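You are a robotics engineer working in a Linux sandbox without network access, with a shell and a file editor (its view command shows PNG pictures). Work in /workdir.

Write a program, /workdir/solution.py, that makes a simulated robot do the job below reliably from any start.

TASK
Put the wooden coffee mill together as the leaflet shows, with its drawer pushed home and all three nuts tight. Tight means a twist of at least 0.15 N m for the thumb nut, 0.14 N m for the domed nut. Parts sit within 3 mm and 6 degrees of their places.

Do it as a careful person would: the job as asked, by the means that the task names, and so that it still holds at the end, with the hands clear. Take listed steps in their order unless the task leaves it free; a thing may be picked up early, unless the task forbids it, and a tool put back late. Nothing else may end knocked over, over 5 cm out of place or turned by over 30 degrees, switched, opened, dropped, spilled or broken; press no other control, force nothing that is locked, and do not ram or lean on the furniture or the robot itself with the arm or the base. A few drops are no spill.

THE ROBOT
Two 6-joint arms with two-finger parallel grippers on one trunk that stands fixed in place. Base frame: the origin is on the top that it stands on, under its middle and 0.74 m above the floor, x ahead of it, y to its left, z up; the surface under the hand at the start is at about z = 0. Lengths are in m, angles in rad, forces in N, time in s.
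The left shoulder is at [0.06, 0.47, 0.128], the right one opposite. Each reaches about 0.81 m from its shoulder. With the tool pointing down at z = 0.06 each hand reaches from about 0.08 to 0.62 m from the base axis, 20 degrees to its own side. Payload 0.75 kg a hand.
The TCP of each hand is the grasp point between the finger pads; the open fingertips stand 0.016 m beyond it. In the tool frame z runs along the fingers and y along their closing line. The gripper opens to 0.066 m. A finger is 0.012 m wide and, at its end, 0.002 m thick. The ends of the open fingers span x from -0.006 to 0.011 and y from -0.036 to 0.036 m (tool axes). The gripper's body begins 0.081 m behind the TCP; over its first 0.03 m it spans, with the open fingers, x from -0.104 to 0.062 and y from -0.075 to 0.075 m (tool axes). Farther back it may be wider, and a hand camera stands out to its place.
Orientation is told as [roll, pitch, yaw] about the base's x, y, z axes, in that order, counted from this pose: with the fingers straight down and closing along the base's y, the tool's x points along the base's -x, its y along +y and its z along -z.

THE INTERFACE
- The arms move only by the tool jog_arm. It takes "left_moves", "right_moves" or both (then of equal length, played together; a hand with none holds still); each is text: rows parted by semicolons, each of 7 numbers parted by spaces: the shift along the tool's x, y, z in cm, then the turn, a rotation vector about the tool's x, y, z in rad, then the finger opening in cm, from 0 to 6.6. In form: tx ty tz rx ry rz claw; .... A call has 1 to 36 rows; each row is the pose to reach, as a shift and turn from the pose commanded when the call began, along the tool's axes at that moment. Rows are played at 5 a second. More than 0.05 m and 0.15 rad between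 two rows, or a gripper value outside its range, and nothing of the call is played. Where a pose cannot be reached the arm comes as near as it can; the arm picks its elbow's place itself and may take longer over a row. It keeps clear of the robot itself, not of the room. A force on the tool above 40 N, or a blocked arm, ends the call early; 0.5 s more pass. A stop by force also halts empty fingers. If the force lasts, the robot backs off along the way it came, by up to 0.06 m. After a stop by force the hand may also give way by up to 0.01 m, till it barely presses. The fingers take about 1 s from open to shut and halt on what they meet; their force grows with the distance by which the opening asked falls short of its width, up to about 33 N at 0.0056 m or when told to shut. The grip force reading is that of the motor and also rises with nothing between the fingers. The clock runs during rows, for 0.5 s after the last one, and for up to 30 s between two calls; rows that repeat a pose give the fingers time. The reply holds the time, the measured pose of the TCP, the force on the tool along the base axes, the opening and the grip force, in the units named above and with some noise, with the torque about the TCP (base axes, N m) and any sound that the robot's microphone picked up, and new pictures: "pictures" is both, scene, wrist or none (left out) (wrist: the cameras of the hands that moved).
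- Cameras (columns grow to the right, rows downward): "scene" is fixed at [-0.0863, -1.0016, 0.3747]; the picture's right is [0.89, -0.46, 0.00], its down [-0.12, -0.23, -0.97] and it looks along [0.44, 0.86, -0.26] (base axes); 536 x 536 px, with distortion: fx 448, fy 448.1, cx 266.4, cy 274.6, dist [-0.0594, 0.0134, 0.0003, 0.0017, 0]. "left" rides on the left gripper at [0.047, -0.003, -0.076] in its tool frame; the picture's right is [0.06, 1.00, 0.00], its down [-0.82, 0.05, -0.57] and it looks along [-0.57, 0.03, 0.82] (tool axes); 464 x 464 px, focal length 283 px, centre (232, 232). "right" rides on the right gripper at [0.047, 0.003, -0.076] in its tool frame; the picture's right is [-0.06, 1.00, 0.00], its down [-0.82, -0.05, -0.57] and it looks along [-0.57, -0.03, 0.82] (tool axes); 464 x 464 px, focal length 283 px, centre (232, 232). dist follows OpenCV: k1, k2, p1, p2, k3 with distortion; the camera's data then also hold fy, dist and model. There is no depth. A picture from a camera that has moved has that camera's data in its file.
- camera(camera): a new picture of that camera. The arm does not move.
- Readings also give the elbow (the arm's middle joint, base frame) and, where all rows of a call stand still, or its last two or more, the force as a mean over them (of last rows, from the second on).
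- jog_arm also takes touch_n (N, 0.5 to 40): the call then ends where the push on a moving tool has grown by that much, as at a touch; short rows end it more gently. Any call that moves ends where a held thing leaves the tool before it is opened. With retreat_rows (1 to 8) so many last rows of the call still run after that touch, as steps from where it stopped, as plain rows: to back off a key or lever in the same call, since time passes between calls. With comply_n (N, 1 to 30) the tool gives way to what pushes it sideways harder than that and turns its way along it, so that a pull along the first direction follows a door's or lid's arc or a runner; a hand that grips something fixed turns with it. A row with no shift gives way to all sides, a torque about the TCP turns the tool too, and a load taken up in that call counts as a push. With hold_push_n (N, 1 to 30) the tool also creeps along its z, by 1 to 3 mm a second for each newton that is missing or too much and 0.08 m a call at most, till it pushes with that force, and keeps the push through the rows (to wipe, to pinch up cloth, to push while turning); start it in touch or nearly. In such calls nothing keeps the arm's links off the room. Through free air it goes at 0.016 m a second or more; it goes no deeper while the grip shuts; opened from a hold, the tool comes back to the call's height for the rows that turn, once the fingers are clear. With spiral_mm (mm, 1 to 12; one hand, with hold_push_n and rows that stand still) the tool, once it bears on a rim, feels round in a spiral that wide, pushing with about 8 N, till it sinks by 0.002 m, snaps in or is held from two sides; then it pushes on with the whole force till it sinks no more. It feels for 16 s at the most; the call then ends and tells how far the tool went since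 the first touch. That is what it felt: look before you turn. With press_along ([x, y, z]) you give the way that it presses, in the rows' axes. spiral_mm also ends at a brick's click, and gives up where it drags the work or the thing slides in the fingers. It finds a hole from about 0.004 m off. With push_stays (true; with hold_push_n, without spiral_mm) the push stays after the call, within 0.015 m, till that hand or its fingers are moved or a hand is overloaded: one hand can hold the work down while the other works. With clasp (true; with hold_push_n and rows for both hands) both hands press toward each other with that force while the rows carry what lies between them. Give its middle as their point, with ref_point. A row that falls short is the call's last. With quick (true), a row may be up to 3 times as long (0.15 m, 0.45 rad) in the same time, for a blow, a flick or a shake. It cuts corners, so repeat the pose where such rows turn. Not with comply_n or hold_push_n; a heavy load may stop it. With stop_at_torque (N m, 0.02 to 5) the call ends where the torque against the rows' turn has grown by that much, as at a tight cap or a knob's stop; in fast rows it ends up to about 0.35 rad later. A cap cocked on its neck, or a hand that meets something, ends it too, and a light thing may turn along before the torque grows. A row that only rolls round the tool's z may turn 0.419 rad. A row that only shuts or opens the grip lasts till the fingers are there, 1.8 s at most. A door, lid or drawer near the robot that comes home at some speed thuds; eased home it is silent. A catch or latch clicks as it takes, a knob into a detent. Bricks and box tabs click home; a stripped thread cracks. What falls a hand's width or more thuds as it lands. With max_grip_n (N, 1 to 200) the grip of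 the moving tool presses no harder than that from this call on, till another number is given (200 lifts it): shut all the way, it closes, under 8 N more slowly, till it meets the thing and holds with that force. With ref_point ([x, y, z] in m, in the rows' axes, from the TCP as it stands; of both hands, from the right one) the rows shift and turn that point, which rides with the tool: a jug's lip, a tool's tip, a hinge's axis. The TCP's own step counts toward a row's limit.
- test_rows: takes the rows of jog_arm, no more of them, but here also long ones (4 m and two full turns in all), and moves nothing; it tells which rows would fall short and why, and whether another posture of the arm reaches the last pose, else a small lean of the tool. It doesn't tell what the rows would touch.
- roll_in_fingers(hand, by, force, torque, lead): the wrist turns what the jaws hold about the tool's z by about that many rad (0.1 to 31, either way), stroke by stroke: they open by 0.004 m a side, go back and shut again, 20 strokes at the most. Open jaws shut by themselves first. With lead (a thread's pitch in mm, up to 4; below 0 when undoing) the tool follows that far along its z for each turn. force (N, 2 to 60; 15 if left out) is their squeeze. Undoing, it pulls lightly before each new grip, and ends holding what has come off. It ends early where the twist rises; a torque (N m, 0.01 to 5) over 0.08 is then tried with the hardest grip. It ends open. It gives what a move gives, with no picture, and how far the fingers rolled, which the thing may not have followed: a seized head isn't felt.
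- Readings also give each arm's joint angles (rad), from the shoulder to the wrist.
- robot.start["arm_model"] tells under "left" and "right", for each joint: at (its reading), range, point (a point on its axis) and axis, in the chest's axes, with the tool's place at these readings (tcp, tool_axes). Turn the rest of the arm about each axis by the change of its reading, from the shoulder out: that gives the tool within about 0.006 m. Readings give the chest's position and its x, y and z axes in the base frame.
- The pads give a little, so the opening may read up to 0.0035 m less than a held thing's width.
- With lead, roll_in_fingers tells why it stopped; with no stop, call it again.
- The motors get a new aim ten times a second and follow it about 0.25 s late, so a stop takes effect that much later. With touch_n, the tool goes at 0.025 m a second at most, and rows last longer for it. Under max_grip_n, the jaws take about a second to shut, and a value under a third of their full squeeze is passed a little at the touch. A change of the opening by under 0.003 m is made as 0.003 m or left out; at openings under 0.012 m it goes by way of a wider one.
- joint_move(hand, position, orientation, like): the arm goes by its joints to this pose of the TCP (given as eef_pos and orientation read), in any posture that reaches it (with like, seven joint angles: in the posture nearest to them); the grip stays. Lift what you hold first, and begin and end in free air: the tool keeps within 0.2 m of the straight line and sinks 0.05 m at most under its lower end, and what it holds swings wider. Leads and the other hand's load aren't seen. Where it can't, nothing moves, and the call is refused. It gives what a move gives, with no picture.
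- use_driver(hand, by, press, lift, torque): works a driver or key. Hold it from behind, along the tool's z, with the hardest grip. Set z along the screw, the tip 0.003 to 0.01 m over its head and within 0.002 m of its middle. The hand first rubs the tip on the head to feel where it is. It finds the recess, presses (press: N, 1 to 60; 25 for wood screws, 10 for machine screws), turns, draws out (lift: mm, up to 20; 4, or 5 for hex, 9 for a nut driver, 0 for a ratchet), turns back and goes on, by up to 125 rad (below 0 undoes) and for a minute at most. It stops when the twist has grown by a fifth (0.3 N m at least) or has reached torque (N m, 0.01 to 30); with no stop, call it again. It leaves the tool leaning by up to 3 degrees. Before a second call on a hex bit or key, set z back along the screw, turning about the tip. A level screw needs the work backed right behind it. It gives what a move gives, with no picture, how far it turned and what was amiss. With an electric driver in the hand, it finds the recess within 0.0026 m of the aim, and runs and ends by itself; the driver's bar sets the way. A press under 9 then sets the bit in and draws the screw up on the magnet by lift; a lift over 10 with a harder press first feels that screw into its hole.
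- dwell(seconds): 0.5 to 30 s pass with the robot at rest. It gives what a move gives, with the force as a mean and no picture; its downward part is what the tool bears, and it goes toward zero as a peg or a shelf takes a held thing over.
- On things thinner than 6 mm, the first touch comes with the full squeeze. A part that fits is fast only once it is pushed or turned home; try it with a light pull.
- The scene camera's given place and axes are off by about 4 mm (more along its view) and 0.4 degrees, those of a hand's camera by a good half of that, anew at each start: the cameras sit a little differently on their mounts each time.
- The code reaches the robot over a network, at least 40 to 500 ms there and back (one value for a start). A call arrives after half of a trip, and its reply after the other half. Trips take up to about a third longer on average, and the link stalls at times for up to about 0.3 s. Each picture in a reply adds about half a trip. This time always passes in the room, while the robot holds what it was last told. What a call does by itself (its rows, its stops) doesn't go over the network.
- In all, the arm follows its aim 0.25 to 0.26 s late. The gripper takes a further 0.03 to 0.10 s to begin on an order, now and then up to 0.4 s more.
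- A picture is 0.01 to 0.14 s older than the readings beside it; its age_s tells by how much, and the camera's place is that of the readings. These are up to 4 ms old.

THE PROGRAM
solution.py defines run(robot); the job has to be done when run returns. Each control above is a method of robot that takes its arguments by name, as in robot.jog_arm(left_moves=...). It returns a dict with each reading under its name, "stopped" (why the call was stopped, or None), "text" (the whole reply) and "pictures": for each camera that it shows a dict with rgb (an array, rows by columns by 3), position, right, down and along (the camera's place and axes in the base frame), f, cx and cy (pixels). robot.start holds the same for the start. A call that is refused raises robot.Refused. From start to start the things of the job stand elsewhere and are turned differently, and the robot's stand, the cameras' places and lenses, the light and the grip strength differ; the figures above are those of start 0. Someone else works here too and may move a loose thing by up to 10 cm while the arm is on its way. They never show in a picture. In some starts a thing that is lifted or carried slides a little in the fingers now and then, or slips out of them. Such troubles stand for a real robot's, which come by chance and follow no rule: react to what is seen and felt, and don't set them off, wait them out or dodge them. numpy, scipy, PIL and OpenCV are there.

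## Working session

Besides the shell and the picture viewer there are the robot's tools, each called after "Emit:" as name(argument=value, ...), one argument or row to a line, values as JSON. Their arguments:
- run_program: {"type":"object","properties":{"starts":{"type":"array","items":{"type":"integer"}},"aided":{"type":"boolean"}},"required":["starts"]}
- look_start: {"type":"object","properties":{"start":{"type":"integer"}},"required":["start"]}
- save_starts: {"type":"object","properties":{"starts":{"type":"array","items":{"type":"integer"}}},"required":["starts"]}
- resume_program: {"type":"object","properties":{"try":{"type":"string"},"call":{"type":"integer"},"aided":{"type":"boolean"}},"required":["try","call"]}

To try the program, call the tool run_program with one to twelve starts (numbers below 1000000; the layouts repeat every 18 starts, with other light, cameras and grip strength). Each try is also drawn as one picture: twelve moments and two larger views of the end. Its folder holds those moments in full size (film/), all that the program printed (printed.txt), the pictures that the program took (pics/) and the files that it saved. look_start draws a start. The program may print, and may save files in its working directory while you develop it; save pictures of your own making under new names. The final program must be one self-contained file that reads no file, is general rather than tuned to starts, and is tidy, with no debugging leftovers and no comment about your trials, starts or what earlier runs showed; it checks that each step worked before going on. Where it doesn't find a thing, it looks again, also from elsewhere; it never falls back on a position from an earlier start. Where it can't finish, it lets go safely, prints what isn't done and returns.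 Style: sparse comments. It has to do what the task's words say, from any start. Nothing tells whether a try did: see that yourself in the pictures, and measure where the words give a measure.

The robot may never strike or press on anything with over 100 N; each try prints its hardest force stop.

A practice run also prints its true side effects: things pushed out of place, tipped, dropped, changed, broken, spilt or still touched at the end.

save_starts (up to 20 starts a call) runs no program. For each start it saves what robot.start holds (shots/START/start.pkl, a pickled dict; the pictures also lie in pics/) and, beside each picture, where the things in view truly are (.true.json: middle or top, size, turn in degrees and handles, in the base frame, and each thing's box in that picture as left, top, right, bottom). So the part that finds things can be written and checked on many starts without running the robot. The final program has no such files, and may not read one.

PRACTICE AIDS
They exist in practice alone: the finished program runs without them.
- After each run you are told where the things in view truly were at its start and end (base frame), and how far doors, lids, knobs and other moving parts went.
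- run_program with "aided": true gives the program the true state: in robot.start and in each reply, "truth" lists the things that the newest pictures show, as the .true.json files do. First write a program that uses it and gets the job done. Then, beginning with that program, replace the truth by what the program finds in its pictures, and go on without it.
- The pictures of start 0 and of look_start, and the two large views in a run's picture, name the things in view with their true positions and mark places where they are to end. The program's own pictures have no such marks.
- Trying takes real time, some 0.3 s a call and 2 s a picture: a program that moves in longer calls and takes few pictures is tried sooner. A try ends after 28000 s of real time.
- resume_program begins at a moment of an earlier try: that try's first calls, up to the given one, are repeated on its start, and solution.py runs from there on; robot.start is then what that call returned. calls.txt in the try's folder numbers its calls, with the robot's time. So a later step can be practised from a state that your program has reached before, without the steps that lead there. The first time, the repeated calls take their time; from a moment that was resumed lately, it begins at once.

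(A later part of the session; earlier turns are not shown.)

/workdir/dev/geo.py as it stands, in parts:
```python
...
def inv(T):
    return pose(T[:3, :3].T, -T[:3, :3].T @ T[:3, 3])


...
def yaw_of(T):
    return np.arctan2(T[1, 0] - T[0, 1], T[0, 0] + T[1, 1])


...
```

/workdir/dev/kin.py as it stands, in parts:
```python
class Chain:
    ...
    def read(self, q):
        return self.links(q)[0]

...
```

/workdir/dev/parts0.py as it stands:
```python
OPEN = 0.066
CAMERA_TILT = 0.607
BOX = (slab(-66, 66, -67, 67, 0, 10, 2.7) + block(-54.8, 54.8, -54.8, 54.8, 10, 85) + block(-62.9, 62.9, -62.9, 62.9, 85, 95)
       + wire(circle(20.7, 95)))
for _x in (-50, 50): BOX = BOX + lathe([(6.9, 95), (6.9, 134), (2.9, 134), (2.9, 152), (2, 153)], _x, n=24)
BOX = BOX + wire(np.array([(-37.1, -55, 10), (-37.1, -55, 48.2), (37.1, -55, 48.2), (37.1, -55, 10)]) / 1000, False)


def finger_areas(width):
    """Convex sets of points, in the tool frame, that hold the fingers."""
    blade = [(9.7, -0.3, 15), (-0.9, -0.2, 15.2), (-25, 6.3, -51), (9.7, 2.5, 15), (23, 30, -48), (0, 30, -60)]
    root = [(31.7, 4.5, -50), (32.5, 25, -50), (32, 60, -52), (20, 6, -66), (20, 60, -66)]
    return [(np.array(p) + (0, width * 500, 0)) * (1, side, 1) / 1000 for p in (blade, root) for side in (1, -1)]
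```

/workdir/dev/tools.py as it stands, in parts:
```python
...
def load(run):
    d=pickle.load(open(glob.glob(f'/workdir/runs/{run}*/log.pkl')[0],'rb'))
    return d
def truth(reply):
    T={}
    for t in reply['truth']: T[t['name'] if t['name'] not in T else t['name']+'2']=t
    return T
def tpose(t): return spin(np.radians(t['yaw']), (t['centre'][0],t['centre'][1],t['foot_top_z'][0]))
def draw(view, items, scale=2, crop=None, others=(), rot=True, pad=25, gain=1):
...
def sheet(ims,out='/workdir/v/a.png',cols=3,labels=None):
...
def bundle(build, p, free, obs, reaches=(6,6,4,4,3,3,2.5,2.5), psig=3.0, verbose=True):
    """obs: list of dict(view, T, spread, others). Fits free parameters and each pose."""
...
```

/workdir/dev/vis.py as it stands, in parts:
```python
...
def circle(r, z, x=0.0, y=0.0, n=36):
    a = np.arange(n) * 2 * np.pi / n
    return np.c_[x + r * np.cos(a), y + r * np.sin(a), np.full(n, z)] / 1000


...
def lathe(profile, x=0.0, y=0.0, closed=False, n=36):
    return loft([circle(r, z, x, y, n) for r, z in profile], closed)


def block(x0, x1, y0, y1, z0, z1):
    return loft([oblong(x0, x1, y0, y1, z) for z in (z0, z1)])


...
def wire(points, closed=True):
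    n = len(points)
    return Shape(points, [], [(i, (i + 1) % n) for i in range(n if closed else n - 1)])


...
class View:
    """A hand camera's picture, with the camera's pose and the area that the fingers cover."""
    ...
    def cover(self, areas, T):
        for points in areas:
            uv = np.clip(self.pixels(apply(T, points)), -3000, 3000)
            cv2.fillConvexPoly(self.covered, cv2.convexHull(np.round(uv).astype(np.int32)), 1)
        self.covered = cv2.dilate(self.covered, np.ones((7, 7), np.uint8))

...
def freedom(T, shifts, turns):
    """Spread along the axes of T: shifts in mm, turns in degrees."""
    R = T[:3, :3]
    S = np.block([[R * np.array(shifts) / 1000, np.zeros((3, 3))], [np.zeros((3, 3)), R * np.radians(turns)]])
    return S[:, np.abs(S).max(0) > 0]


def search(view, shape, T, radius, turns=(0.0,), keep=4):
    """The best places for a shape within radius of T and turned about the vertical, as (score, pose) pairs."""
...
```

```bash
cd /workdir; cat dev/dbg.py dev/e1.py dev/tools.py dev/mont.py
```

```text
import pickle, time
np.set_printoptions(precision=4,suppress=True,linewidth=200)
LOG=[]; VIEWS=[]; TAG=['']
class Spy:
    def __init__(s, robot): s._r=robot; s.start=robot.start; s.Refused=robot.Refused; s.n=0; s.last=robot.start
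    def __getattr__(s,k):
        f=getattr(s._r,k)
        def g(**kw):
            a=f(**kw); s.n+=1
            if 'truth' in a: s.last=a
            extra=[l for l in a['text'].split('\n') if not l.startswith(('left_','right_','time_s','chest','truth'))and 'allow a turn' not in l]
            if (extra and k!='camera') or a['stopped']: print('  [%d] %s NOTE'%(s.n,k), a['stopped'], extra)
            LOG.append((k,kw,{x:y for x,y in a.items() if x!='pictures'}))
            return a
        return g
def truth(reply):
    T={}
    for t in reply['truth']: T[t['name'] if t['name'] not in T else t['name']+'2']=t
    return T
def tpose(t): return spin(np.radians(t['yaw']), (t['centre'][0],t['centre'][1],t['foot_top_z'][0]))
_look=Arm.look
def look(self,*a,**k):
    v=_look(self,*a,**k)
    VIEWS.append(dict(n=self.name,tag=TAG[0],call=self.robot.n,rgb=v.rgb,f=v.f,q=v.q,width=v.width,T=v.T,tool=v.tool,mount=self.mount,truth=self.robot.last.get('truth')))
    return v
Arm.look=look
def dump(robot,**more): pickle.dump(dict(start=robot.start,log=LOG,views=VIEWS,**more), open('log.pkl','wb'))
def run(robot):
    robot=Spy(robot); T=truth(robot.start)
    l,r=Arm(robot,'left'),Arm(robot,'right'); cal=Calibration([l,r])
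    park={a:tool_pose((0.3,0.3*a.side,0.25),-0.5*a.side) for a in (l,r)}
    l.move(park[l])
    B=tpose(T['mill box']); mark=None
    try:
      for arm in (r,l):
        TAG[0]='box'
        for dyaw,tilt,dist in ((0,0.85,0.3),(0.7,0.65,0.26),(1.4,0.6,0.24),(0,0.45,0.22),(-0.7,0.65,0.24),(-1.3,0.6,0.23),(-0.8,1.1,0.25),(0,1.2,0.27),(0.6,1.1,0.26),(0,0.7,0.2)):
            c=B[:3,3]+(0,0,0.1)
            G=arm.aimed(c,arm.bearing(c)-arm.side*dyaw,tilt,dist)
            if arm.line(G) is None: print('skip',dyaw,tilt); continue
            arm.move(G,hold=2); v=arm.look(); t0=time.time()
            if mark is None:
                cands=search(v,BOX,spin(-np.pi/2,(0.245,-0.04,0)),0.13,np.radians(np.arange(-60,61,7.5)),keep=5)
                S=spread_of(cal.doubt(arm,v.q,B[:3,3])+np.diag([0.003,0.003,0,0,0,0.06])**2)
                fits=[fit([v],BOX,c[1],S,reaches=(8,6,4,2.5)) for c in cands]
                print([(round(c[0],2),round(f.score,2)) for c,f in zip(cands,fits)])
                F=max(fits,key=lambda f:f.score); mark=cal.new_mark(spin(yaw_of(F.T),(*F.T[:2,3],0)))
            else:
                D=cal.doubt(arm,v.q,B[:3,3]); rad=3*np.sqrt(D[0,0]+D[1,1])+0.005
                cands=search(v,BOX,B,min(rad,0.07),(-0.1,0,0.1) if rad>0.03 else (0,),keep=3)
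                S=spread_of(4*D+np.diag([0.003,0.003,0.003,0.02,0.02,0.03])**2)
                F=max([fit([v],BOX,c[1],S,reaches=(8,6,4,2.5)) for c in cands],key=lambda f:f.score)
            F=fit([v],BOX,F.T,freedom(F.T,(10,10,10),(5,5,5)),reaches=(3,2.5))
            cal.add(arm,v,F,mark); cal.solve(); 
            print(arm.name,dyaw,tilt,'score %.2f'%F.score,F.count,'pred err',(difference(F.T,B)*1000).round(1),'misfit %.1f'%cal.misfit[-1],'%.1fs'%(time.time()-t0)); B=cal.marks[mark]
        print(arm.chain.errors, np.round(cal.misfit,1))
        # positioning test
        rng=np.random.default_rng(1); G=tool_pose(B[:3,3]+(0,0.06*arm.side,0.19),arm.bearing(B[:3,3]))
        for k in range(6):
            Gk=moved(G,np.r_[rng.normal(size=3)*0.003,0,0,0]); es=[]
            for i in range(4):
                arm.move(Gk); es.append((difference(arm.T,Gk)[:3]*1000).round(1))
            arm.relax(); print(*es,(difference(arm.T,Gk)*1000).round(1))
        arm.move(park[arm]); TAG[0]='fingers'
        arm.move(tool_pose((0.3,0.3*arm.side,0.22),-0.5*arm.side,-0.2))
        for g in (0.066,0.045,0.025,0.012):
            arm.grip(g); arm.look()
        arm.grip(OPEN); arm.move(park[arm])
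      print(B[:3,3],np.degrees(yaw_of(B)))
      if PARTS:
        def shots(arm,name,c,specs):
            TAG[0]=name
            for yaw,tilt,dist in specs:
                G=arm.aimed(c,yaw,tilt,dist); up=shift(0,0,max(0,SAFE[arm.name]-G[2,3]))@G
                if not arm.can_reach(G): print('skip',name,yaw,tilt); continue
                try:
                    arm.move(shift(0,0,max(0,SAFE[arm.name]-arm.T[2,3]))@arm.T); arm.move(up); arm.move(G,hold=2); arm.look()
                except Trouble as e: print(e)
        SAFE={'right':0.1,'left':0.18}
        C=lambda n:np.array(T[n]['centre'])
        shots(r,'thumb nut',C('thumb nut'),[(0.5,0.6,0.135),(1.2,1.1,0.18),(0.3,0.2,0.135)])
        shots(r,'domed nut',C('domed nut'),[(0.5,0.6,0.14),(1.7,1.1,0.18),(0.3,0.2,0.14)])
        shots(r,'notched collar',C('notched collar'),[(0.0,0.6,0.135),(0.4,1.1,0.18),(0.3,0.2,0.135)])
        shots(r,'mill crank',C('mill crank'),[(0,0.6,0.18),(0.0,1.15,0.2),(1.57,0.6,0.17),(0.3,0.2,0.17),(0.8,1.0,0.19)])
        shots(r,'shaft bridge',C('shaft bridge'),[(0,0.6,0.18),(1.57,0.6,0.15),(1.2,1.0,0.18),(0.1,1.0,0.24)])
        r.move(shift(0,0,0.08)@r.T); r.move(park[r])
        shots(l,'burr ring',C('burr ring'),[(0,0.6,0.15),(-0.9,1.1,0.2),(-0.3,0.15,0.15),(-1.4,1.1,0.19)])
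        shots(l,'grounds drawer',C('grounds drawer'),[(0,0.6,0.19),(-1.2,0.6,0.19),(-0.5,1.05,0.22),(-1.4,1.1,0.2),(-0.3,0.15,0.19),(-2.2,0.7,0.19)])
        shots(l,'brass hopper',C('brass hopper'),[(-0.9,0.6,0.16),(-0.3,1.1,0.2),(-0.9,0.2,0.16),(-0.9,1.15,0.21)])
        shots(l,'burr shaft',C('burr shaft'),[(-0.7,1.1,0.19),(-0.2,1.25,0.2),(-0.7,0.7,0.23),(-1.2,1.25,0.22)])
    finally:
        dump(robot,errors={a.name:a.chain.errors for a in (l,r)},box=B,sightings=[(a.name,q,s,w,m) for a,q,s,w,m in cal.sightings])
PARTS=True
import pickle, glob, json, sys
from PIL import Image, ImageDraw
for _f in ('geo','kin','vis'): exec(open(f'/workdir/dev/{_f}.py').read())
np.set_printoptions(precision=4,suppress=True,linewidth=200)
def cam_pose(c): 
    return pose(Rot.from_matrix(np.array([c['right'],c['down'],c['along']]).T).as_matrix(), c['position'])
def load(run):
    d=pickle.load(open(glob.glob(f'/workdir/runs/{run}*/log.pkl')[0],'rb'))
    return d
def truth(reply):
    T={}
    for t in reply['truth']: T[t['name'] if t['name'] not in T else t['name']+'2']=t
    return T
def tpose(t): return spin(np.radians(t['yaw']), (t['centre'][0],t['centre'][1],t['foot_top_z'][0]))
def draw(view, items, scale=2, crop=None, others=(), rot=True, pad=25, gain=1):
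    im=cv2.resize(np.clip(view.rgb*float(gain),0,255).astype(np.uint8),None,fx=scale,fy=scale,interpolation=cv2.INTER_CUBIC)
    allp=[]
    for k,(shape,T) in enumerate(items):
        P,uv,n=view.trace(apply(T,shape.points),*view.samples(shape,T,list(others)+[it for j,it in enumerate(items) if j!=k],spacing=5/scale))
        allp.append(uv)
        for u in (uv+0.5)*scale-0.5:
            a,b=int(round(u[0])),int(round(u[1])); im[b:b+1,a:a+1]=[(0,255,0),(0,255,255),(255,0,255),(255,255,255)][k%4]
    if crop=='auto':
        uv=np.vstack(allp); lo=np.maximum(uv.min(0)-pad,0).astype(int); hi=(uv.max(0)+pad).astype(int); crop=(lo[0],lo[1],hi[0],hi[1])
    if crop is not None: im=im[crop[1]*scale:crop[3]*scale,crop[0]*scale:crop[2]*scale]
    return im[::-1,::-1] if rot else im
def sheet(ims,out='/workdir/v/a.png',cols=3,labels=None):
    rows=[ims[i:i+cols] for i in range(0,len(ims),cols)]
    W=max(sum(i.shape[1] for i in r) for r in rows); H=sum(max(i.shape[0] for i in r) for r in rows)
    M=np.zeros((H,W,3),np.uint8); y=0; k=0
    for r in rows:
        x=0
        for i in r:
            M[y:y+i.shape[0],x:x+i.shape[1]]=i
            if labels: cv2.putText(M,str(labels[k]),(x+3,y+14),0,0.5,(0,255,0),1)
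            x+=i.shape[1]; k+=1
        y+=max(i.shape[0] for i in r)
    Image.fromarray(M).save(out)
def finger_mask(view):
    g=cv2.GaussianBlur(view.rgb,(0,0),1).astype(int)
    m=np.zeros(g.shape[:2],np.uint8)
    cv2.fillPoly(m,[np.array([(0,215),(138,165),(152,215),(50,464),(0,464)]),np.array([(464,215),(325,165),(312,215),(410,464),(464,464)])],1)
    view.covered=m
def shift_search(view, shape, T, reach=40, others=()):
    P,uv,n=view.trace(apply(T,shape.points),*view.samples(shape,T,others,spacing=4))
    gx=cv2.Sobel(view.image,cv2.CV_32F,1,0,ksize=3)/8; gy=cv2.Sobel(view.image,cv2.CV_32F,0,1,ksize=3)/8
    maps=[]
    for k in range(8):
        a=k*np.pi/8; g=np.linalg.norm(gx*np.cos(a)+gy*np.sin(a),axis=2); h=np.linalg.norm(-gx*np.sin(a)+gy*np.cos(a),axis=2)
        g=np.maximum(g-h,0); g=g*g/(g*g+60); g[view.covered>0]=0.1
        maps.append(np.pad(cv2.GaussianBlur(cv2.dilate(g,np.ones((3,3))),(0,0),1.5),reach))
    b=np.round(np.arctan2(n[:,1],n[:,0])/(np.pi/8)).astype(int)%8
    S=np.zeros((2*reach+1,2*reach+1))
    for (u,v),k in zip(np.round(uv).astype(int),b): S+=maps[k][v:v+2*reach+1,u:u+2*reach+1]
    dv,du=np.array(np.unravel_index(S.argmax(),S.shape))-reach
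    return np.array([du,dv]),S.max()/len(uv)
def align_cam(view, shape, T, reach=40):
    # turn the camera so that the shape lies on the picture
    best=None; T0=view.T
    for roll in (0,-0.04,0.04):
        view.T=T0@pose(rotation((0,0,roll)))
        d,s=shift_search(view,shape,T,reach)
        if best is None or s>best[0]: best=(s,view.T@pose(rotation((d[1]/view.f,-d[0]/view.f,0))))
    view.T=best[1]
    return best[0]
def bundle(build, p, free, obs, reaches=(6,6,4,4,3,3,2.5,2.5), psig=3.0, verbose=True):
    """obs: list of dict(view, T, spread, others). Fits free parameters and each pose."""
    p=dict(p); p0=dict(p)
    for o in obs: o.setdefault('prior',o['T']); o.setdefault('x',np.zeros(o['spread'].shape[1]))
    for reach in reaches:
        S=build(p); dP=[]
        for k in free:
            q=dict(p); q[k]+=0.05; dP.append((build(q).points-S.points)/0.05)
        rows=[]
        for o in obs:
            v=o['view']; T=o['T']; ends,t=v.samples(S,T,o.get('others',()),spacing=2)
            P,uv,n=v.trace(apply(T,S.points),ends,t)
            if len(P)==0: rows.append(None); continue
            J=v.jacobian(P,n,T[:3,3])
            Jp=np.array([((d[ends[:,0]]*(1-t[:,None])+d[ends[:,1]]*t[:,None])@T[:3,:3].T*J[:,:3]).sum(1) for d in dP]).T.reshape(len(P),len(free))
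            rows.append((*v.edges(uv,n,reach),J@o['spread'],Jp))
        dp=np.zeros(len(free)); dx=[np.zeros(len(o['x'])) for o in obs]
        for sigma in np.geomspace(reach*0.6,max(0.6,reach*0.2),6):
            A=np.eye(len(free))/psig**2; b=-np.array([p[k]-p0[k] for k in free])/psig**2; back=[]
            for o,r,d in zip(obs,rows,dx):
                if r is None: back.append(None); continue
                tg,w=pick_edges(r[0],r[1],r[2]@d+r[3]@dp,sigma); w=w/(4*sigma**2)
                Hx=np.linalg.inv((r[2].T*w)@r[2]+np.eye(len(d))); Hxp=(r[2].T*w)@r[3]; bx=(r[2].T*w)@tg-o['x']
                A+=(r[3].T*w)@r[3]-Hxp.T@Hx@Hxp; b+=(r[3].T*w)@tg-Hxp.T@Hx@bx; back.append((Hx,Hxp,bx))
                o['score']=(w*4*sigma**2).mean()
            dp=np.linalg.solve(A,b)
            dx=[d if k is None else k[0]@(k[2]-k[1]@dp) for k,d in zip(back,dx)]
        for k,d in zip(free,dp): p[k]+=d
        for o,d in zip(obs,dx): o['x']=o['x']+d; o['T']=moved(o['prior'],o['spread']@o['x'])
    sd=np.sqrt(np.diag(np.linalg.inv(A)))
    if verbose: print(', '.join(f'{k}={p[k]:.2f}({s:.2f})' for k,s in zip(free,sd)), '| scores', np.round([o.get('score',0) for o in obs],2))
    return p
import sys
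from PIL import Image, ImageDraw
import argparse
ap=argparse.ArgumentParser(); ap.add_argument('out'); ap.add_argument('files',nargs='+'); ap.add_argument('-c',type=int,default=3); ap.add_argument('-s',type=float,default=1); ap.add_argument('-r',action='store_true'); ap.add_argument('--crop',type=int,nargs=4)
a=ap.parse_args()
ims=[]
for f in a.files:
    im=Image.open(f).convert('RGB')
    if a.crop: im=im.crop(a.crop)
    if a.r: im=im.rotate(180)
    im=im.resize((int(im.width*a.s),int(im.height*a.s)),Image.LANCZOS)
    ImageDraw.Draw(im).text((2,2),f.split('/')[-1],fill=(0,255,0))
    ims.append(im)
w=max(i.width for i in ims);h=max(i.height for i in ims)
c=min(a.c,len(ims))
M=Image.new('RGB',(c*w,((len(ims)+c-1)//c)*h))
for i,im in enumerate(ims): M.paste(im,((i%c)*w,(i//c)*h))
M.save(a.out)
```

```bash
cd /workdir; export OMP_NUM_THREADS=1; cat > dev/u1.py <<'E'
exec(open('/workdir/dev/tools.py').read())
d=load('005')
for i,v in enumerate(d['views']): print(i,v['n'],v['tag'],v['call'],round(v['width'],4))
T0=truth(d['start'])
for k,t in T0.items(): print(t)
last=None
for i,(k,kw,a) in enumerate(d['log']):
    if 'truth' in a:
        T=truth(a)
        if 'domed nut' in T:
            c=T['domed nut']['centre']
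            if c!=last: print(i,k,c,a.get('time_s')); last=c
E
python3 dev/u1.py
```

```text
0 right box 3 0.0659
1 right box 5 0.0659
2 right box 7 0.0659
3 right box 9 0.0659
4 right box 11 0.0659
5 right box 13 0.0659
6 right box 15 0.0659
7 right box 17 0.0659
8 right box 19 0.0659
9 right box 21 0.0659
10 right fingers 55 0.0659
11 right fingers 57 0.0451
12 right fingers 59 0.0251
13 right fingers 61 0.0119
14 left box 65 0.0659
15 left box 67 0.0659
16 left box 69 0.0659
17 left box 71 0.0659
18 left box 73 0.0659
19 left box 75 0.0659
20 left box 77 0.0659
21 left box 79 0.0659
22 left box 81 0.0659
23 left box 83 0.0659
24 left fingers 117 0.0659
25 left fingers 119 0.0451
26 left fingers 121 0.0251
27 left fingers 123 0.0119
28 right thumb nut 129 0.0659
29 right thumb nut 133 0.0659
30 right thumb nut 137 0.0659
31 right domed nut 141 0.0659
32 right domed nut 145 0.0659
33 right domed nut 149 0.0659
34 right notched collar 153 0.0659
35 right notched collar 160 0.0659
36 right mill crank 164 0.0659
37 right mill crank 168 0.0659
38 right mill crank 172 0.0659
39 right mill crank 176 0.0659
40 right mill crank 180 0.0659
41 right shaft bridge 184 0.0659
42 right shaft bridge 188 0.0659
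43 right shaft bridge 192 0.0659
44 right shaft bridge 196 0.0659
45 left burr ring 202 0.0659
46 left burr ring 206 0.0659
47 left burr ring 210 0.0659
48 left burr ring 214 0.0659
49 left grounds drawer 218 0.0659
50 left grounds drawer 222 0.0659
51 left grounds drawer 226 0.0659
52 left grounds drawer 230 0.0659
53 left grounds drawer 234 0.0659
54 left grounds drawer 238 0.0659
55 left brass hopper 242 0.0659
56 left brass hopper 246 0.0659
57 left brass hopper 250 0.0659
58 left brass hopper 254 0.0659
59 left burr shaft 258 0.0659
60 left burr shaft 262 0.0659
61 left burr shaft 266 0.0659
62 left burr shaft 270 0.0659
{'name': 'mill box', 'centre': [0.231, -0.03, 0.077], 'size': [0.132, 0.134, 0.153], 'yaw': -102.0, 'tilt': 0, 'foot_top_z': [0.0, 0.153]}
{'name': 'grounds drawer', 'centre': [0.279, 0.267, 0.031], 'size': [0.086, 0.126, 0.042], 'yaw': -89.0, 'tilt': 0, 'foot_top_z': [0.01, 0.052]}
{'name': 'burr ring', 'centre': [0.395, 0.285, 0.027], 'size': [0.054, 0.054, 0.034], 'yaw': -89.0, 'tilt': 0, 'foot_top_z': [0.01, 0.044]}
{'name': 'burr shaft', 'centre': [0.382, 0.184, 0.075], 'size': [0.028, 0.028, 0.126], 'yaw': -89.0, 'tilt': 0, 'foot_top_z': [0.012, 0.138]}
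{'name': 'brass hopper', 'centre': [0.253, 0.132, 0.027], 'size': [0.077, 0.077, 0.033], 'yaw': -89.0, 'tilt': 0, 'foot_top_z': [0.01, 0.043]}
{'name': 'shaft bridge', 'centre': [0.417, -0.333, 0.026], 'size': [0.122, 0.022, 0.007], 'yaw': -89.0, 'tilt': 0, 'foot_top_z': [0.022, 0.029]}
{'name': 'notched collar', 'centre': [0.298, -0.424, 0.015], 'size': [0.035, 0.035, 0.009], 'yaw': -89.0, 'tilt': 0, 'foot_top_z': [0.01, 0.019]}
{'name': 'mill crank', 'centre': [0.339, -0.327, 0.04], 'size': [0.109, 0.026, 0.04], 'yaw': -89.0, 'tilt': 0, 'foot_top_z': [0.02, 0.06]}
{'name': 'domed nut', 'centre': [0.237, -0.375, 0.02], 'size': [0.022, 0.022, 0.019], 'yaw': -89.0, 'tilt': 0, 'foot_top_z': [0.01, 0.029]}
{'name': 'thumb nut', 'centre': [0.246, -0.255, 0.016], 'size': [0.022, 0.022, 0.012], 'yaw': -89.0, 'tilt': 0, 'foot_top_z': [0.01, 0.022]}
{'name': 'thumb nut', 'centre': [0.246, -0.315, 0.016], 'size': [0.022, 0.022, 0.012], 'yaw': -89.0, 'tilt': 0, 'foot_top_z': [0.01, 0.022]}
{'name': 'mill fittings board', 'centre': [0.327, -0.334, 0.011], 'size': [0.24, 0.26, 0.022], 'yaw': -89.0, 'tilt': 0, 'foot_top_z': [0.0, 0.022]}
{'name': 'box mill leaflet', 'centre': [0.578, -0.438, 0.133], 'size': [0.42, 0.193, 0.265], 'yaw': -92.0, 'tilt': 0, 'foot_top_z': [0.0, 0.265]}
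{'name': 'mill parts board', 'centre': [0.321, 0.203, 0.012], 'size': [0.26, 0.26, 0.024], 'yaw': -89.0, 'tilt': 0, 'foot_top_z': [0.0, 0.024]}
0 jog_arm [0.237, -0.375, 0.02] 2.3
139 jog_arm [0.303, -0.366, 0.02] 193.7
```

View /workdir/start0/pics/000_scene.png

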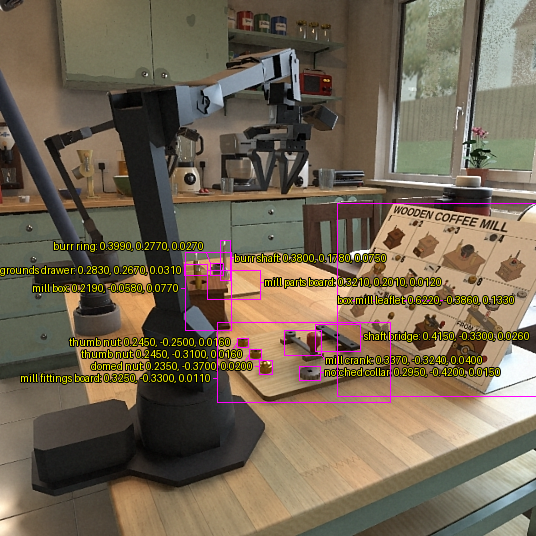

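```bash
cd /workdir; export OMP_NUM_THREADS=1; cat > dev/u2.py <<'E'
exec(open('/workdir/dev/tools.py').read())
d=load('005')
idx=[int(a) for a in sys.argv[1:]]
sheet([d['views'][i]['rgb'][::-1,::-1] for i in idx],cols=4,labels=idx)
E
python3 dev/u2.py 45 46 47 48 55 56 57 58 59 60 61 62
```

```text
(no output)
```

View /workdir/v/a.png

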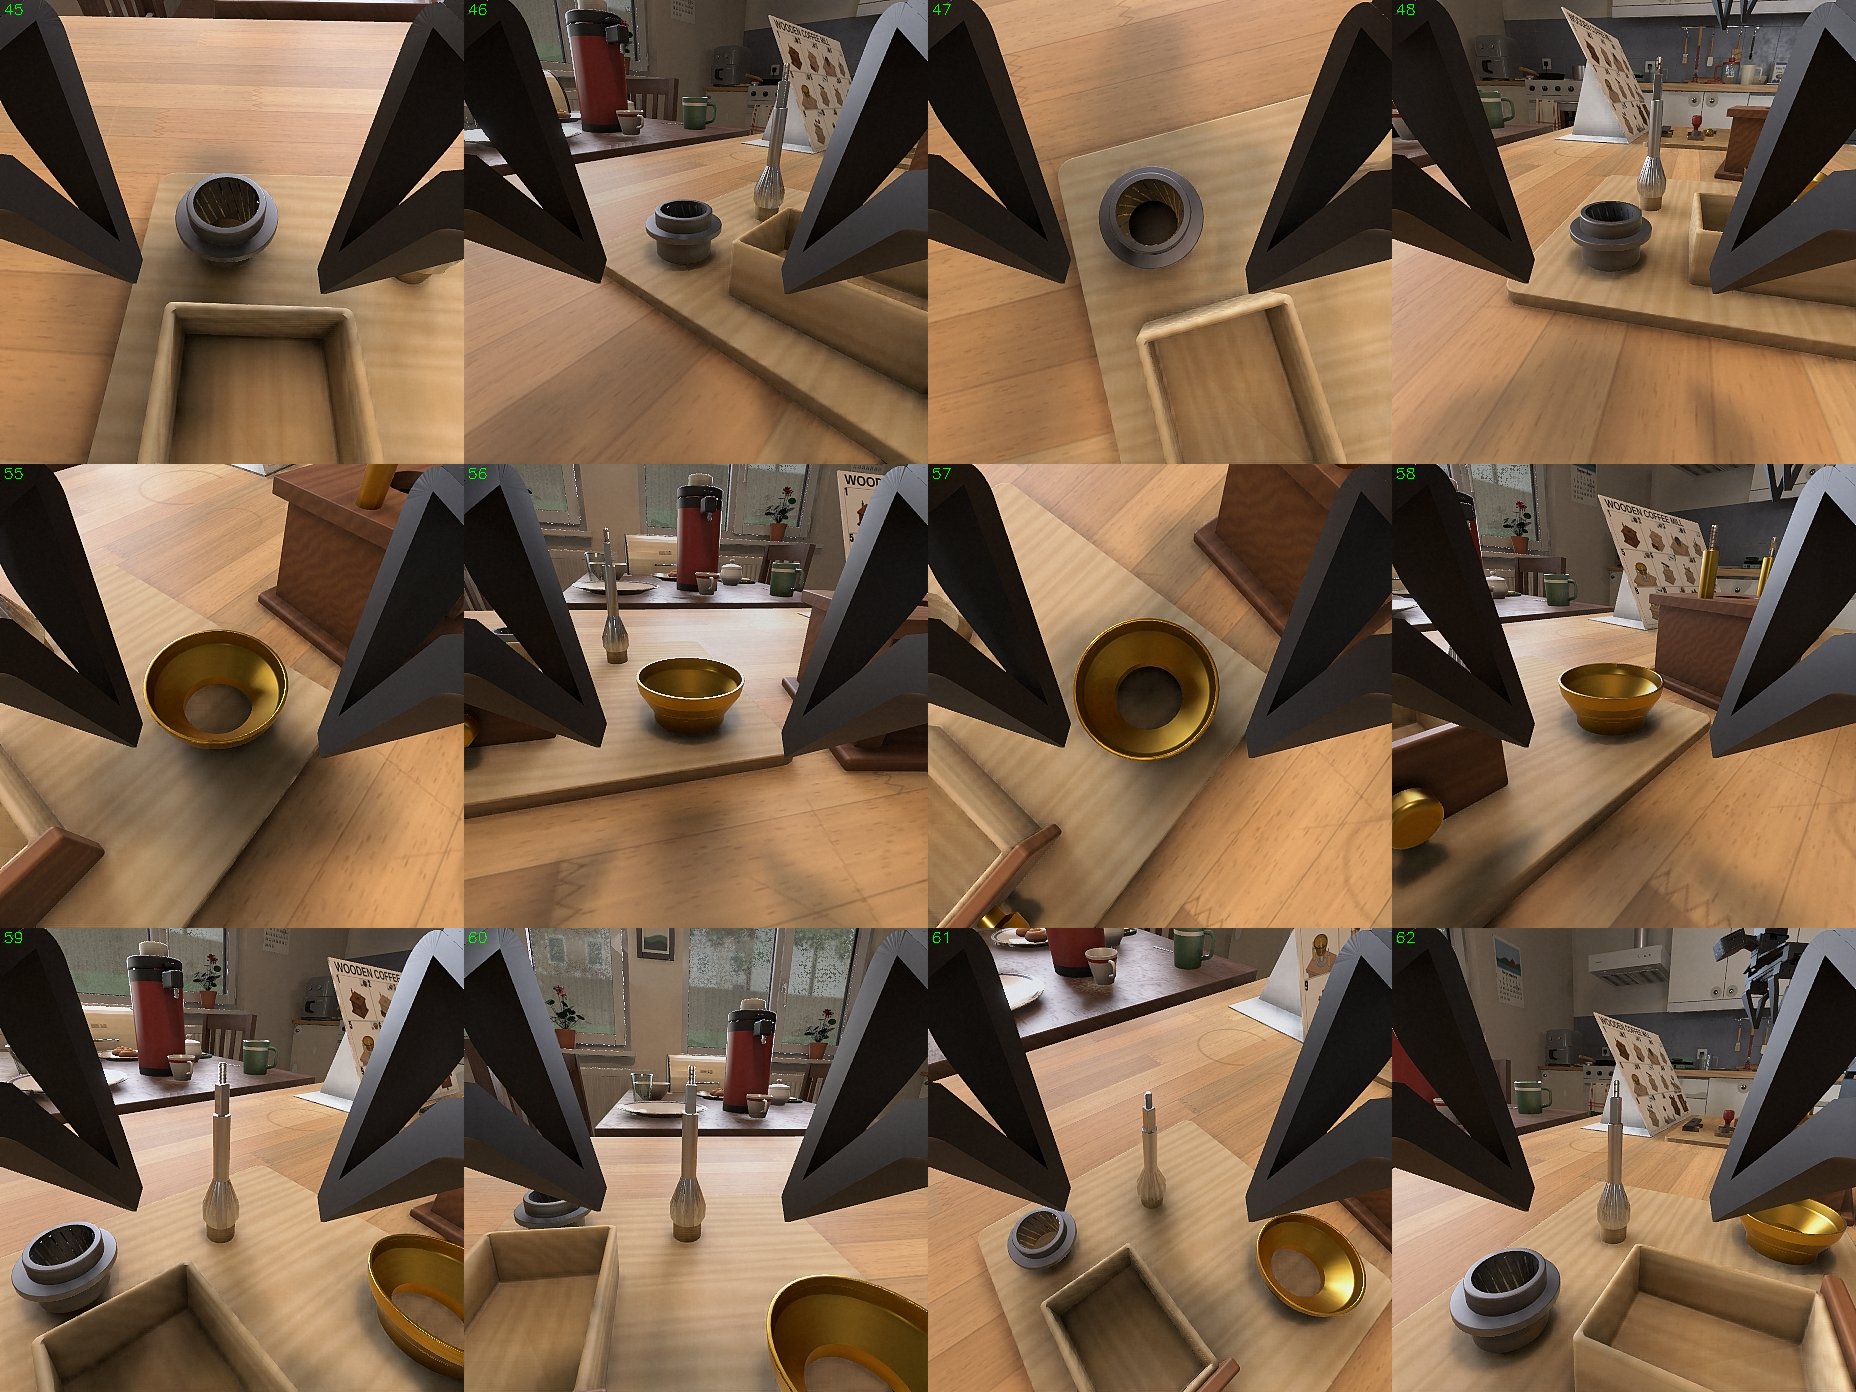

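```bash
cd /workdir; export OMP_NUM_THREADS=1; cat > dev/g0.py <<'E'
exec(open('/workdir/dev/tools.py').read())
exec(open('/workdir/dev/parts0.py').read())
d=load('005')
def mk(i,d=d):
    r=d['views'][i]; v=View(dict(rgb=r['rgb'],f=r['f'],cx=232,cy=232),r['T']); v.cover(finger_areas(r['width']),inv(r['mount'])); v.i=i; return v
T0=truth(d['start']); G=d['box']@inv(tpose(T0['mill box']))
def guess(name,i): 
    return G@tpose(truth({'truth':d['views'][i]['truth']}).get(name,T0[name]))
def obs_for(name,idx,shape,turn=0,T=None,rad=0.02):
    O=[]
    for i in idx:
        v=mk(i); Tg=guess(name,i) if T is None else T
        c=search(v,shape,Tg,rad,keep=1)[0]
        O.append(dict(view=v,T=c[1],spread=freedom(c[1],(3,3,0.7),(0.3,0.3,turn))))
    return O
def show(O,S,scale=5,cols=4,gain=1,pad=12,plain=True):
    ims=[draw(o['view'],[(S,o['T'])],scale,'auto',gain=gain,pad=pad) for o in O]
    sheet(ims,cols=cols)
    for o in O: print(o['view'].i,(o['T'][:3,3]*1000).round(1),np.degrees(yaw_of(o['T'])).round(1))
E
cat > dev/g1.py <<'E'
exec(open('/workdir/dev/g0.py').read())
def ring(p): return lathe([(p['rl']-p['c'],0),(p['rl'],p['c']),(p['rl'],p['z0']),(p['rf'],p['z0']),(p['rf'],p['z1']),(p['ru'],p['z1']),(p['ru'],p['h']),(p['ri'],p['h']),(p['rb'],0)],closed=True)
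p=dict(rl=20,c=1,z0=20,rf=27,z1=24,ru=20,h=34,ri=17,rb=15)
O=obs_for('burr ring',[45,46,47,48],ring(p))
p=bundle(ring,p,[k for k in p if k not in 'c'],O)
show(O,ring(p),gain=1.6)
E
python3 dev/g1.py
```

```text
rl=19.97(0.18), z0=19.93(0.20), rf=27.22(0.09), z1=23.93(0.17), ru=20.01(0.07), h=34.21(0.17), ri=16.56(0.07), rb=14.92(0.13) | scores [0.78 0.8  0.77 0.73]
45 [404.4 287.    9.9] -89.2
46 [404.9 285.7  10.2] -89.2
47 [403.9 287.   10.1] -89.2
48 [404.1 285.8   9.9] -89.2
```

View /workdir/v/a.png

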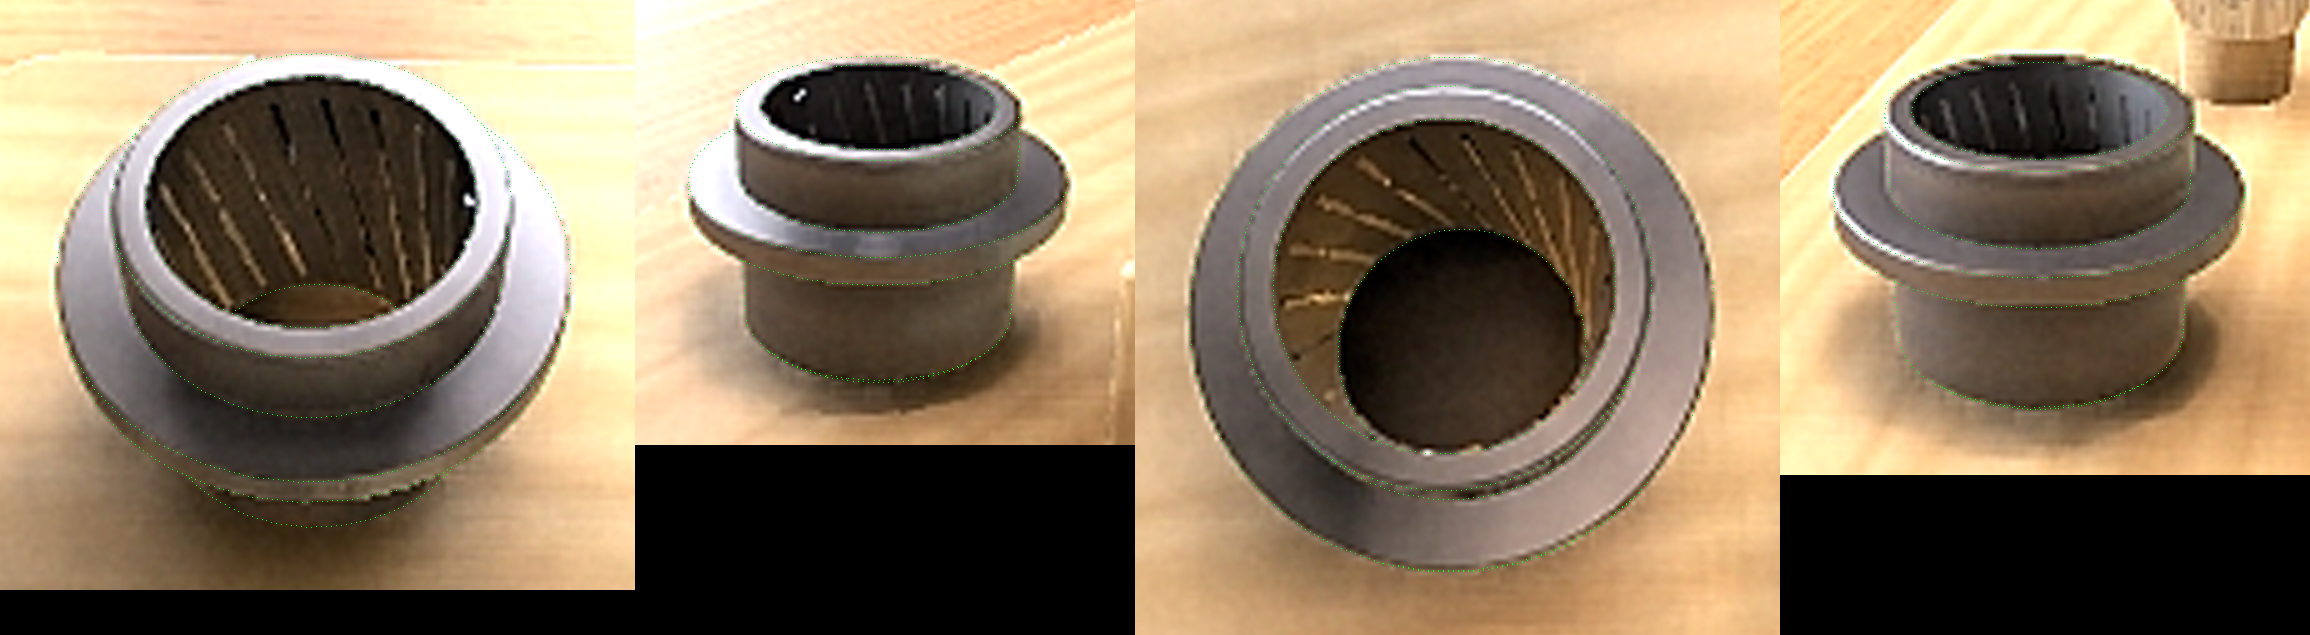

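```bash
cd /workdir; export OMP_NUM_THREADS=1; cat > dev/g2.py <<'E'
exec(open('/workdir/dev/g0.py').read())
def hop(p): return lathe([(p['r0'],0),(p['r1'],p['z1']),(p['r2'],p['z2']),(p['r3'],p['h']),(p['i3'],p['h']),(p['i2'],p['y2']),(p['i1'],p['y1']),(p['i1'],0)],closed=True)
p=dict(r0=23,r1=27,z1=10,r2=38,z2=27,r3=38.5,h=33,i3=36.5,i2=35,y2=25,i1=20.7,y1=10)
O=obs_for('brass hopper',[55,56,57,58],hop(p))
p=bundle(hop,p,list(p),O)
ims=[draw(o['view'],[(hop(p),o['T'])],5,'auto',gain=1.5,pad=8) for o in O]
sheet(ims,cols=2)
E
python3 dev/g2.py
```

```text
r0=26.62(0.23), r1=27.46(0.64), z1=7.45(1.22), r2=37.20(0.25), z2=23.98(0.63), r3=38.57(0.12), h=32.79(0.17), i3=36.83(0.11), i2=34.98(2.99), y2=25.01(3.00), i1=20.98(0.07), y1=8.66(0.23) | scores [0.8  0.83 0.83 0.82]
```

View /workdir/v/a.png

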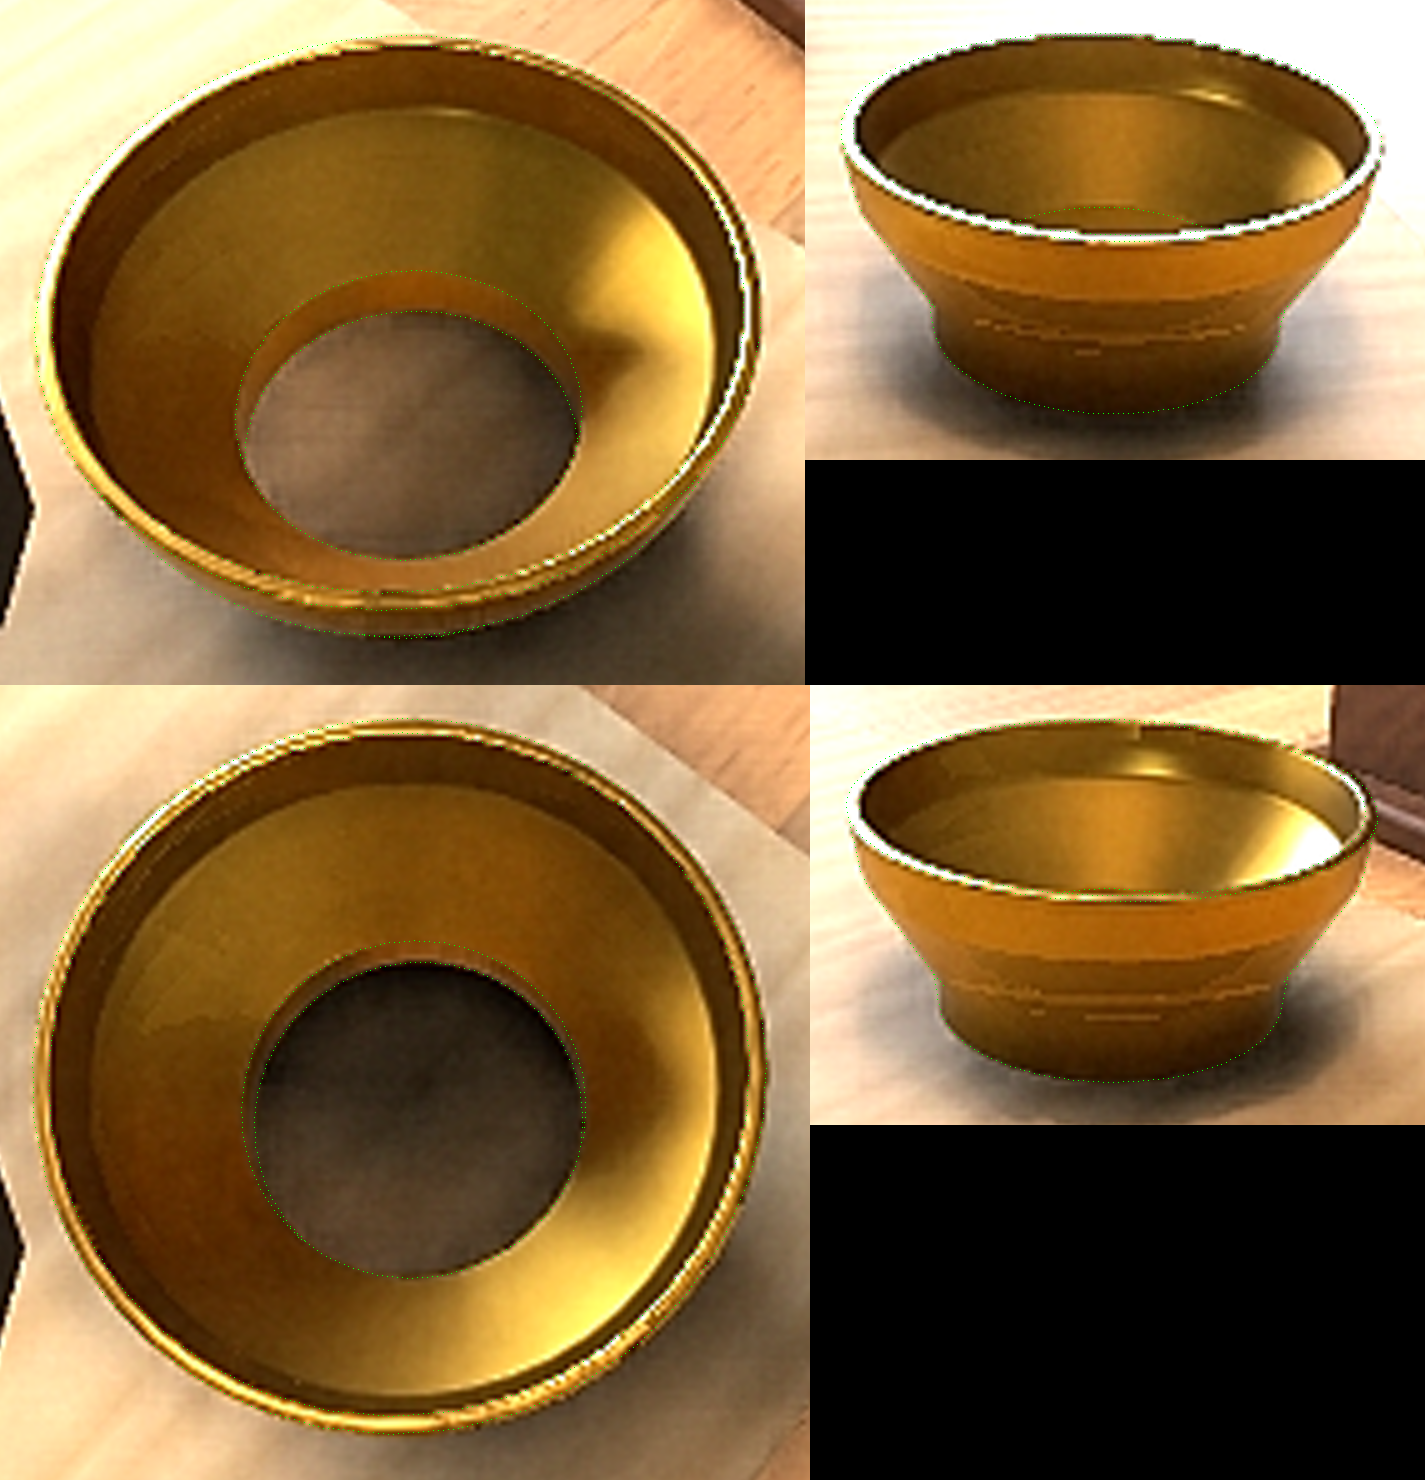

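```bash
cd /workdir; export OMP_NUM_THREADS=1; cat > dev/g2.py <<'E'
exec(open('/workdir/dev/g0.py').read())
def hop(p): return lathe([(p['r0'],0),(p['r0'],p['z1']),(p['r2'],p['z2']),(p['r3'],p['h']),(p['i3'],p['h']),(p['i2'],p['y2']),(p['i1'],p['y1']),(p['i1'],0)],closed=True)+wire(circle(p['i2']-0.05,p['y2']+0.05))+wire(circle(p['r2']+0.05,p['z2']))
p=dict(r0=26.7,z1=9,r2=36.8,z2=23,r3=38.5,h=33,i3=36.8,i2=34.5,y2=23,i1=21,y1=8.7)
O=obs_for('brass hopper',[55,56,57,58],hop(p))
p=bundle(hop,p,list(p),O)
def sq(a,z0,z1): return block(-a,a,-a,a,z0,z1)
def shaft(p): return lathe([(p['r0'],p['z0']),(p['r1'],p['z1']),(p['r2'],p['z2']),(p['r3'],p['z3']),(p['r3'],p['z4'])],n=24)+sq(p['a'],p['z4'],p['z5'])+lathe([(p['r5'],p['z5']),(p['r5'],p['h'])],n=16)
p=dict(r0=10,z0=12,r1=14,z1=26,r2=8,z2=46,r3=6,z3=52,z4=94,a=4,z5=112,r5=3,h=126)
sock=lathe([(9,-2),(9,12)],n=24)
O=obs_for('burr shaft',[59,60,61,62],shaft(p)+sock,rad=0.004)
ims=[draw(o['view'],[(shaft(p)+sock,o['T'])],6,'auto',gain=1.2,pad=12) for o in O]
sheet(ims,cols=4)
E
python3 dev/g2.py
```

```text
r0=26.80(0.20), z1=11.12(0.20), r2=37.16(0.14), z2=23.62(0.22), r3=38.63(0.11), h=32.70(0.16), i3=36.89(0.11), i2=34.95(0.11), y2=24.03(0.20), i1=21.00(0.07), y1=8.54(0.22) | scores [0.81 0.75 0.84 0.72]
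```

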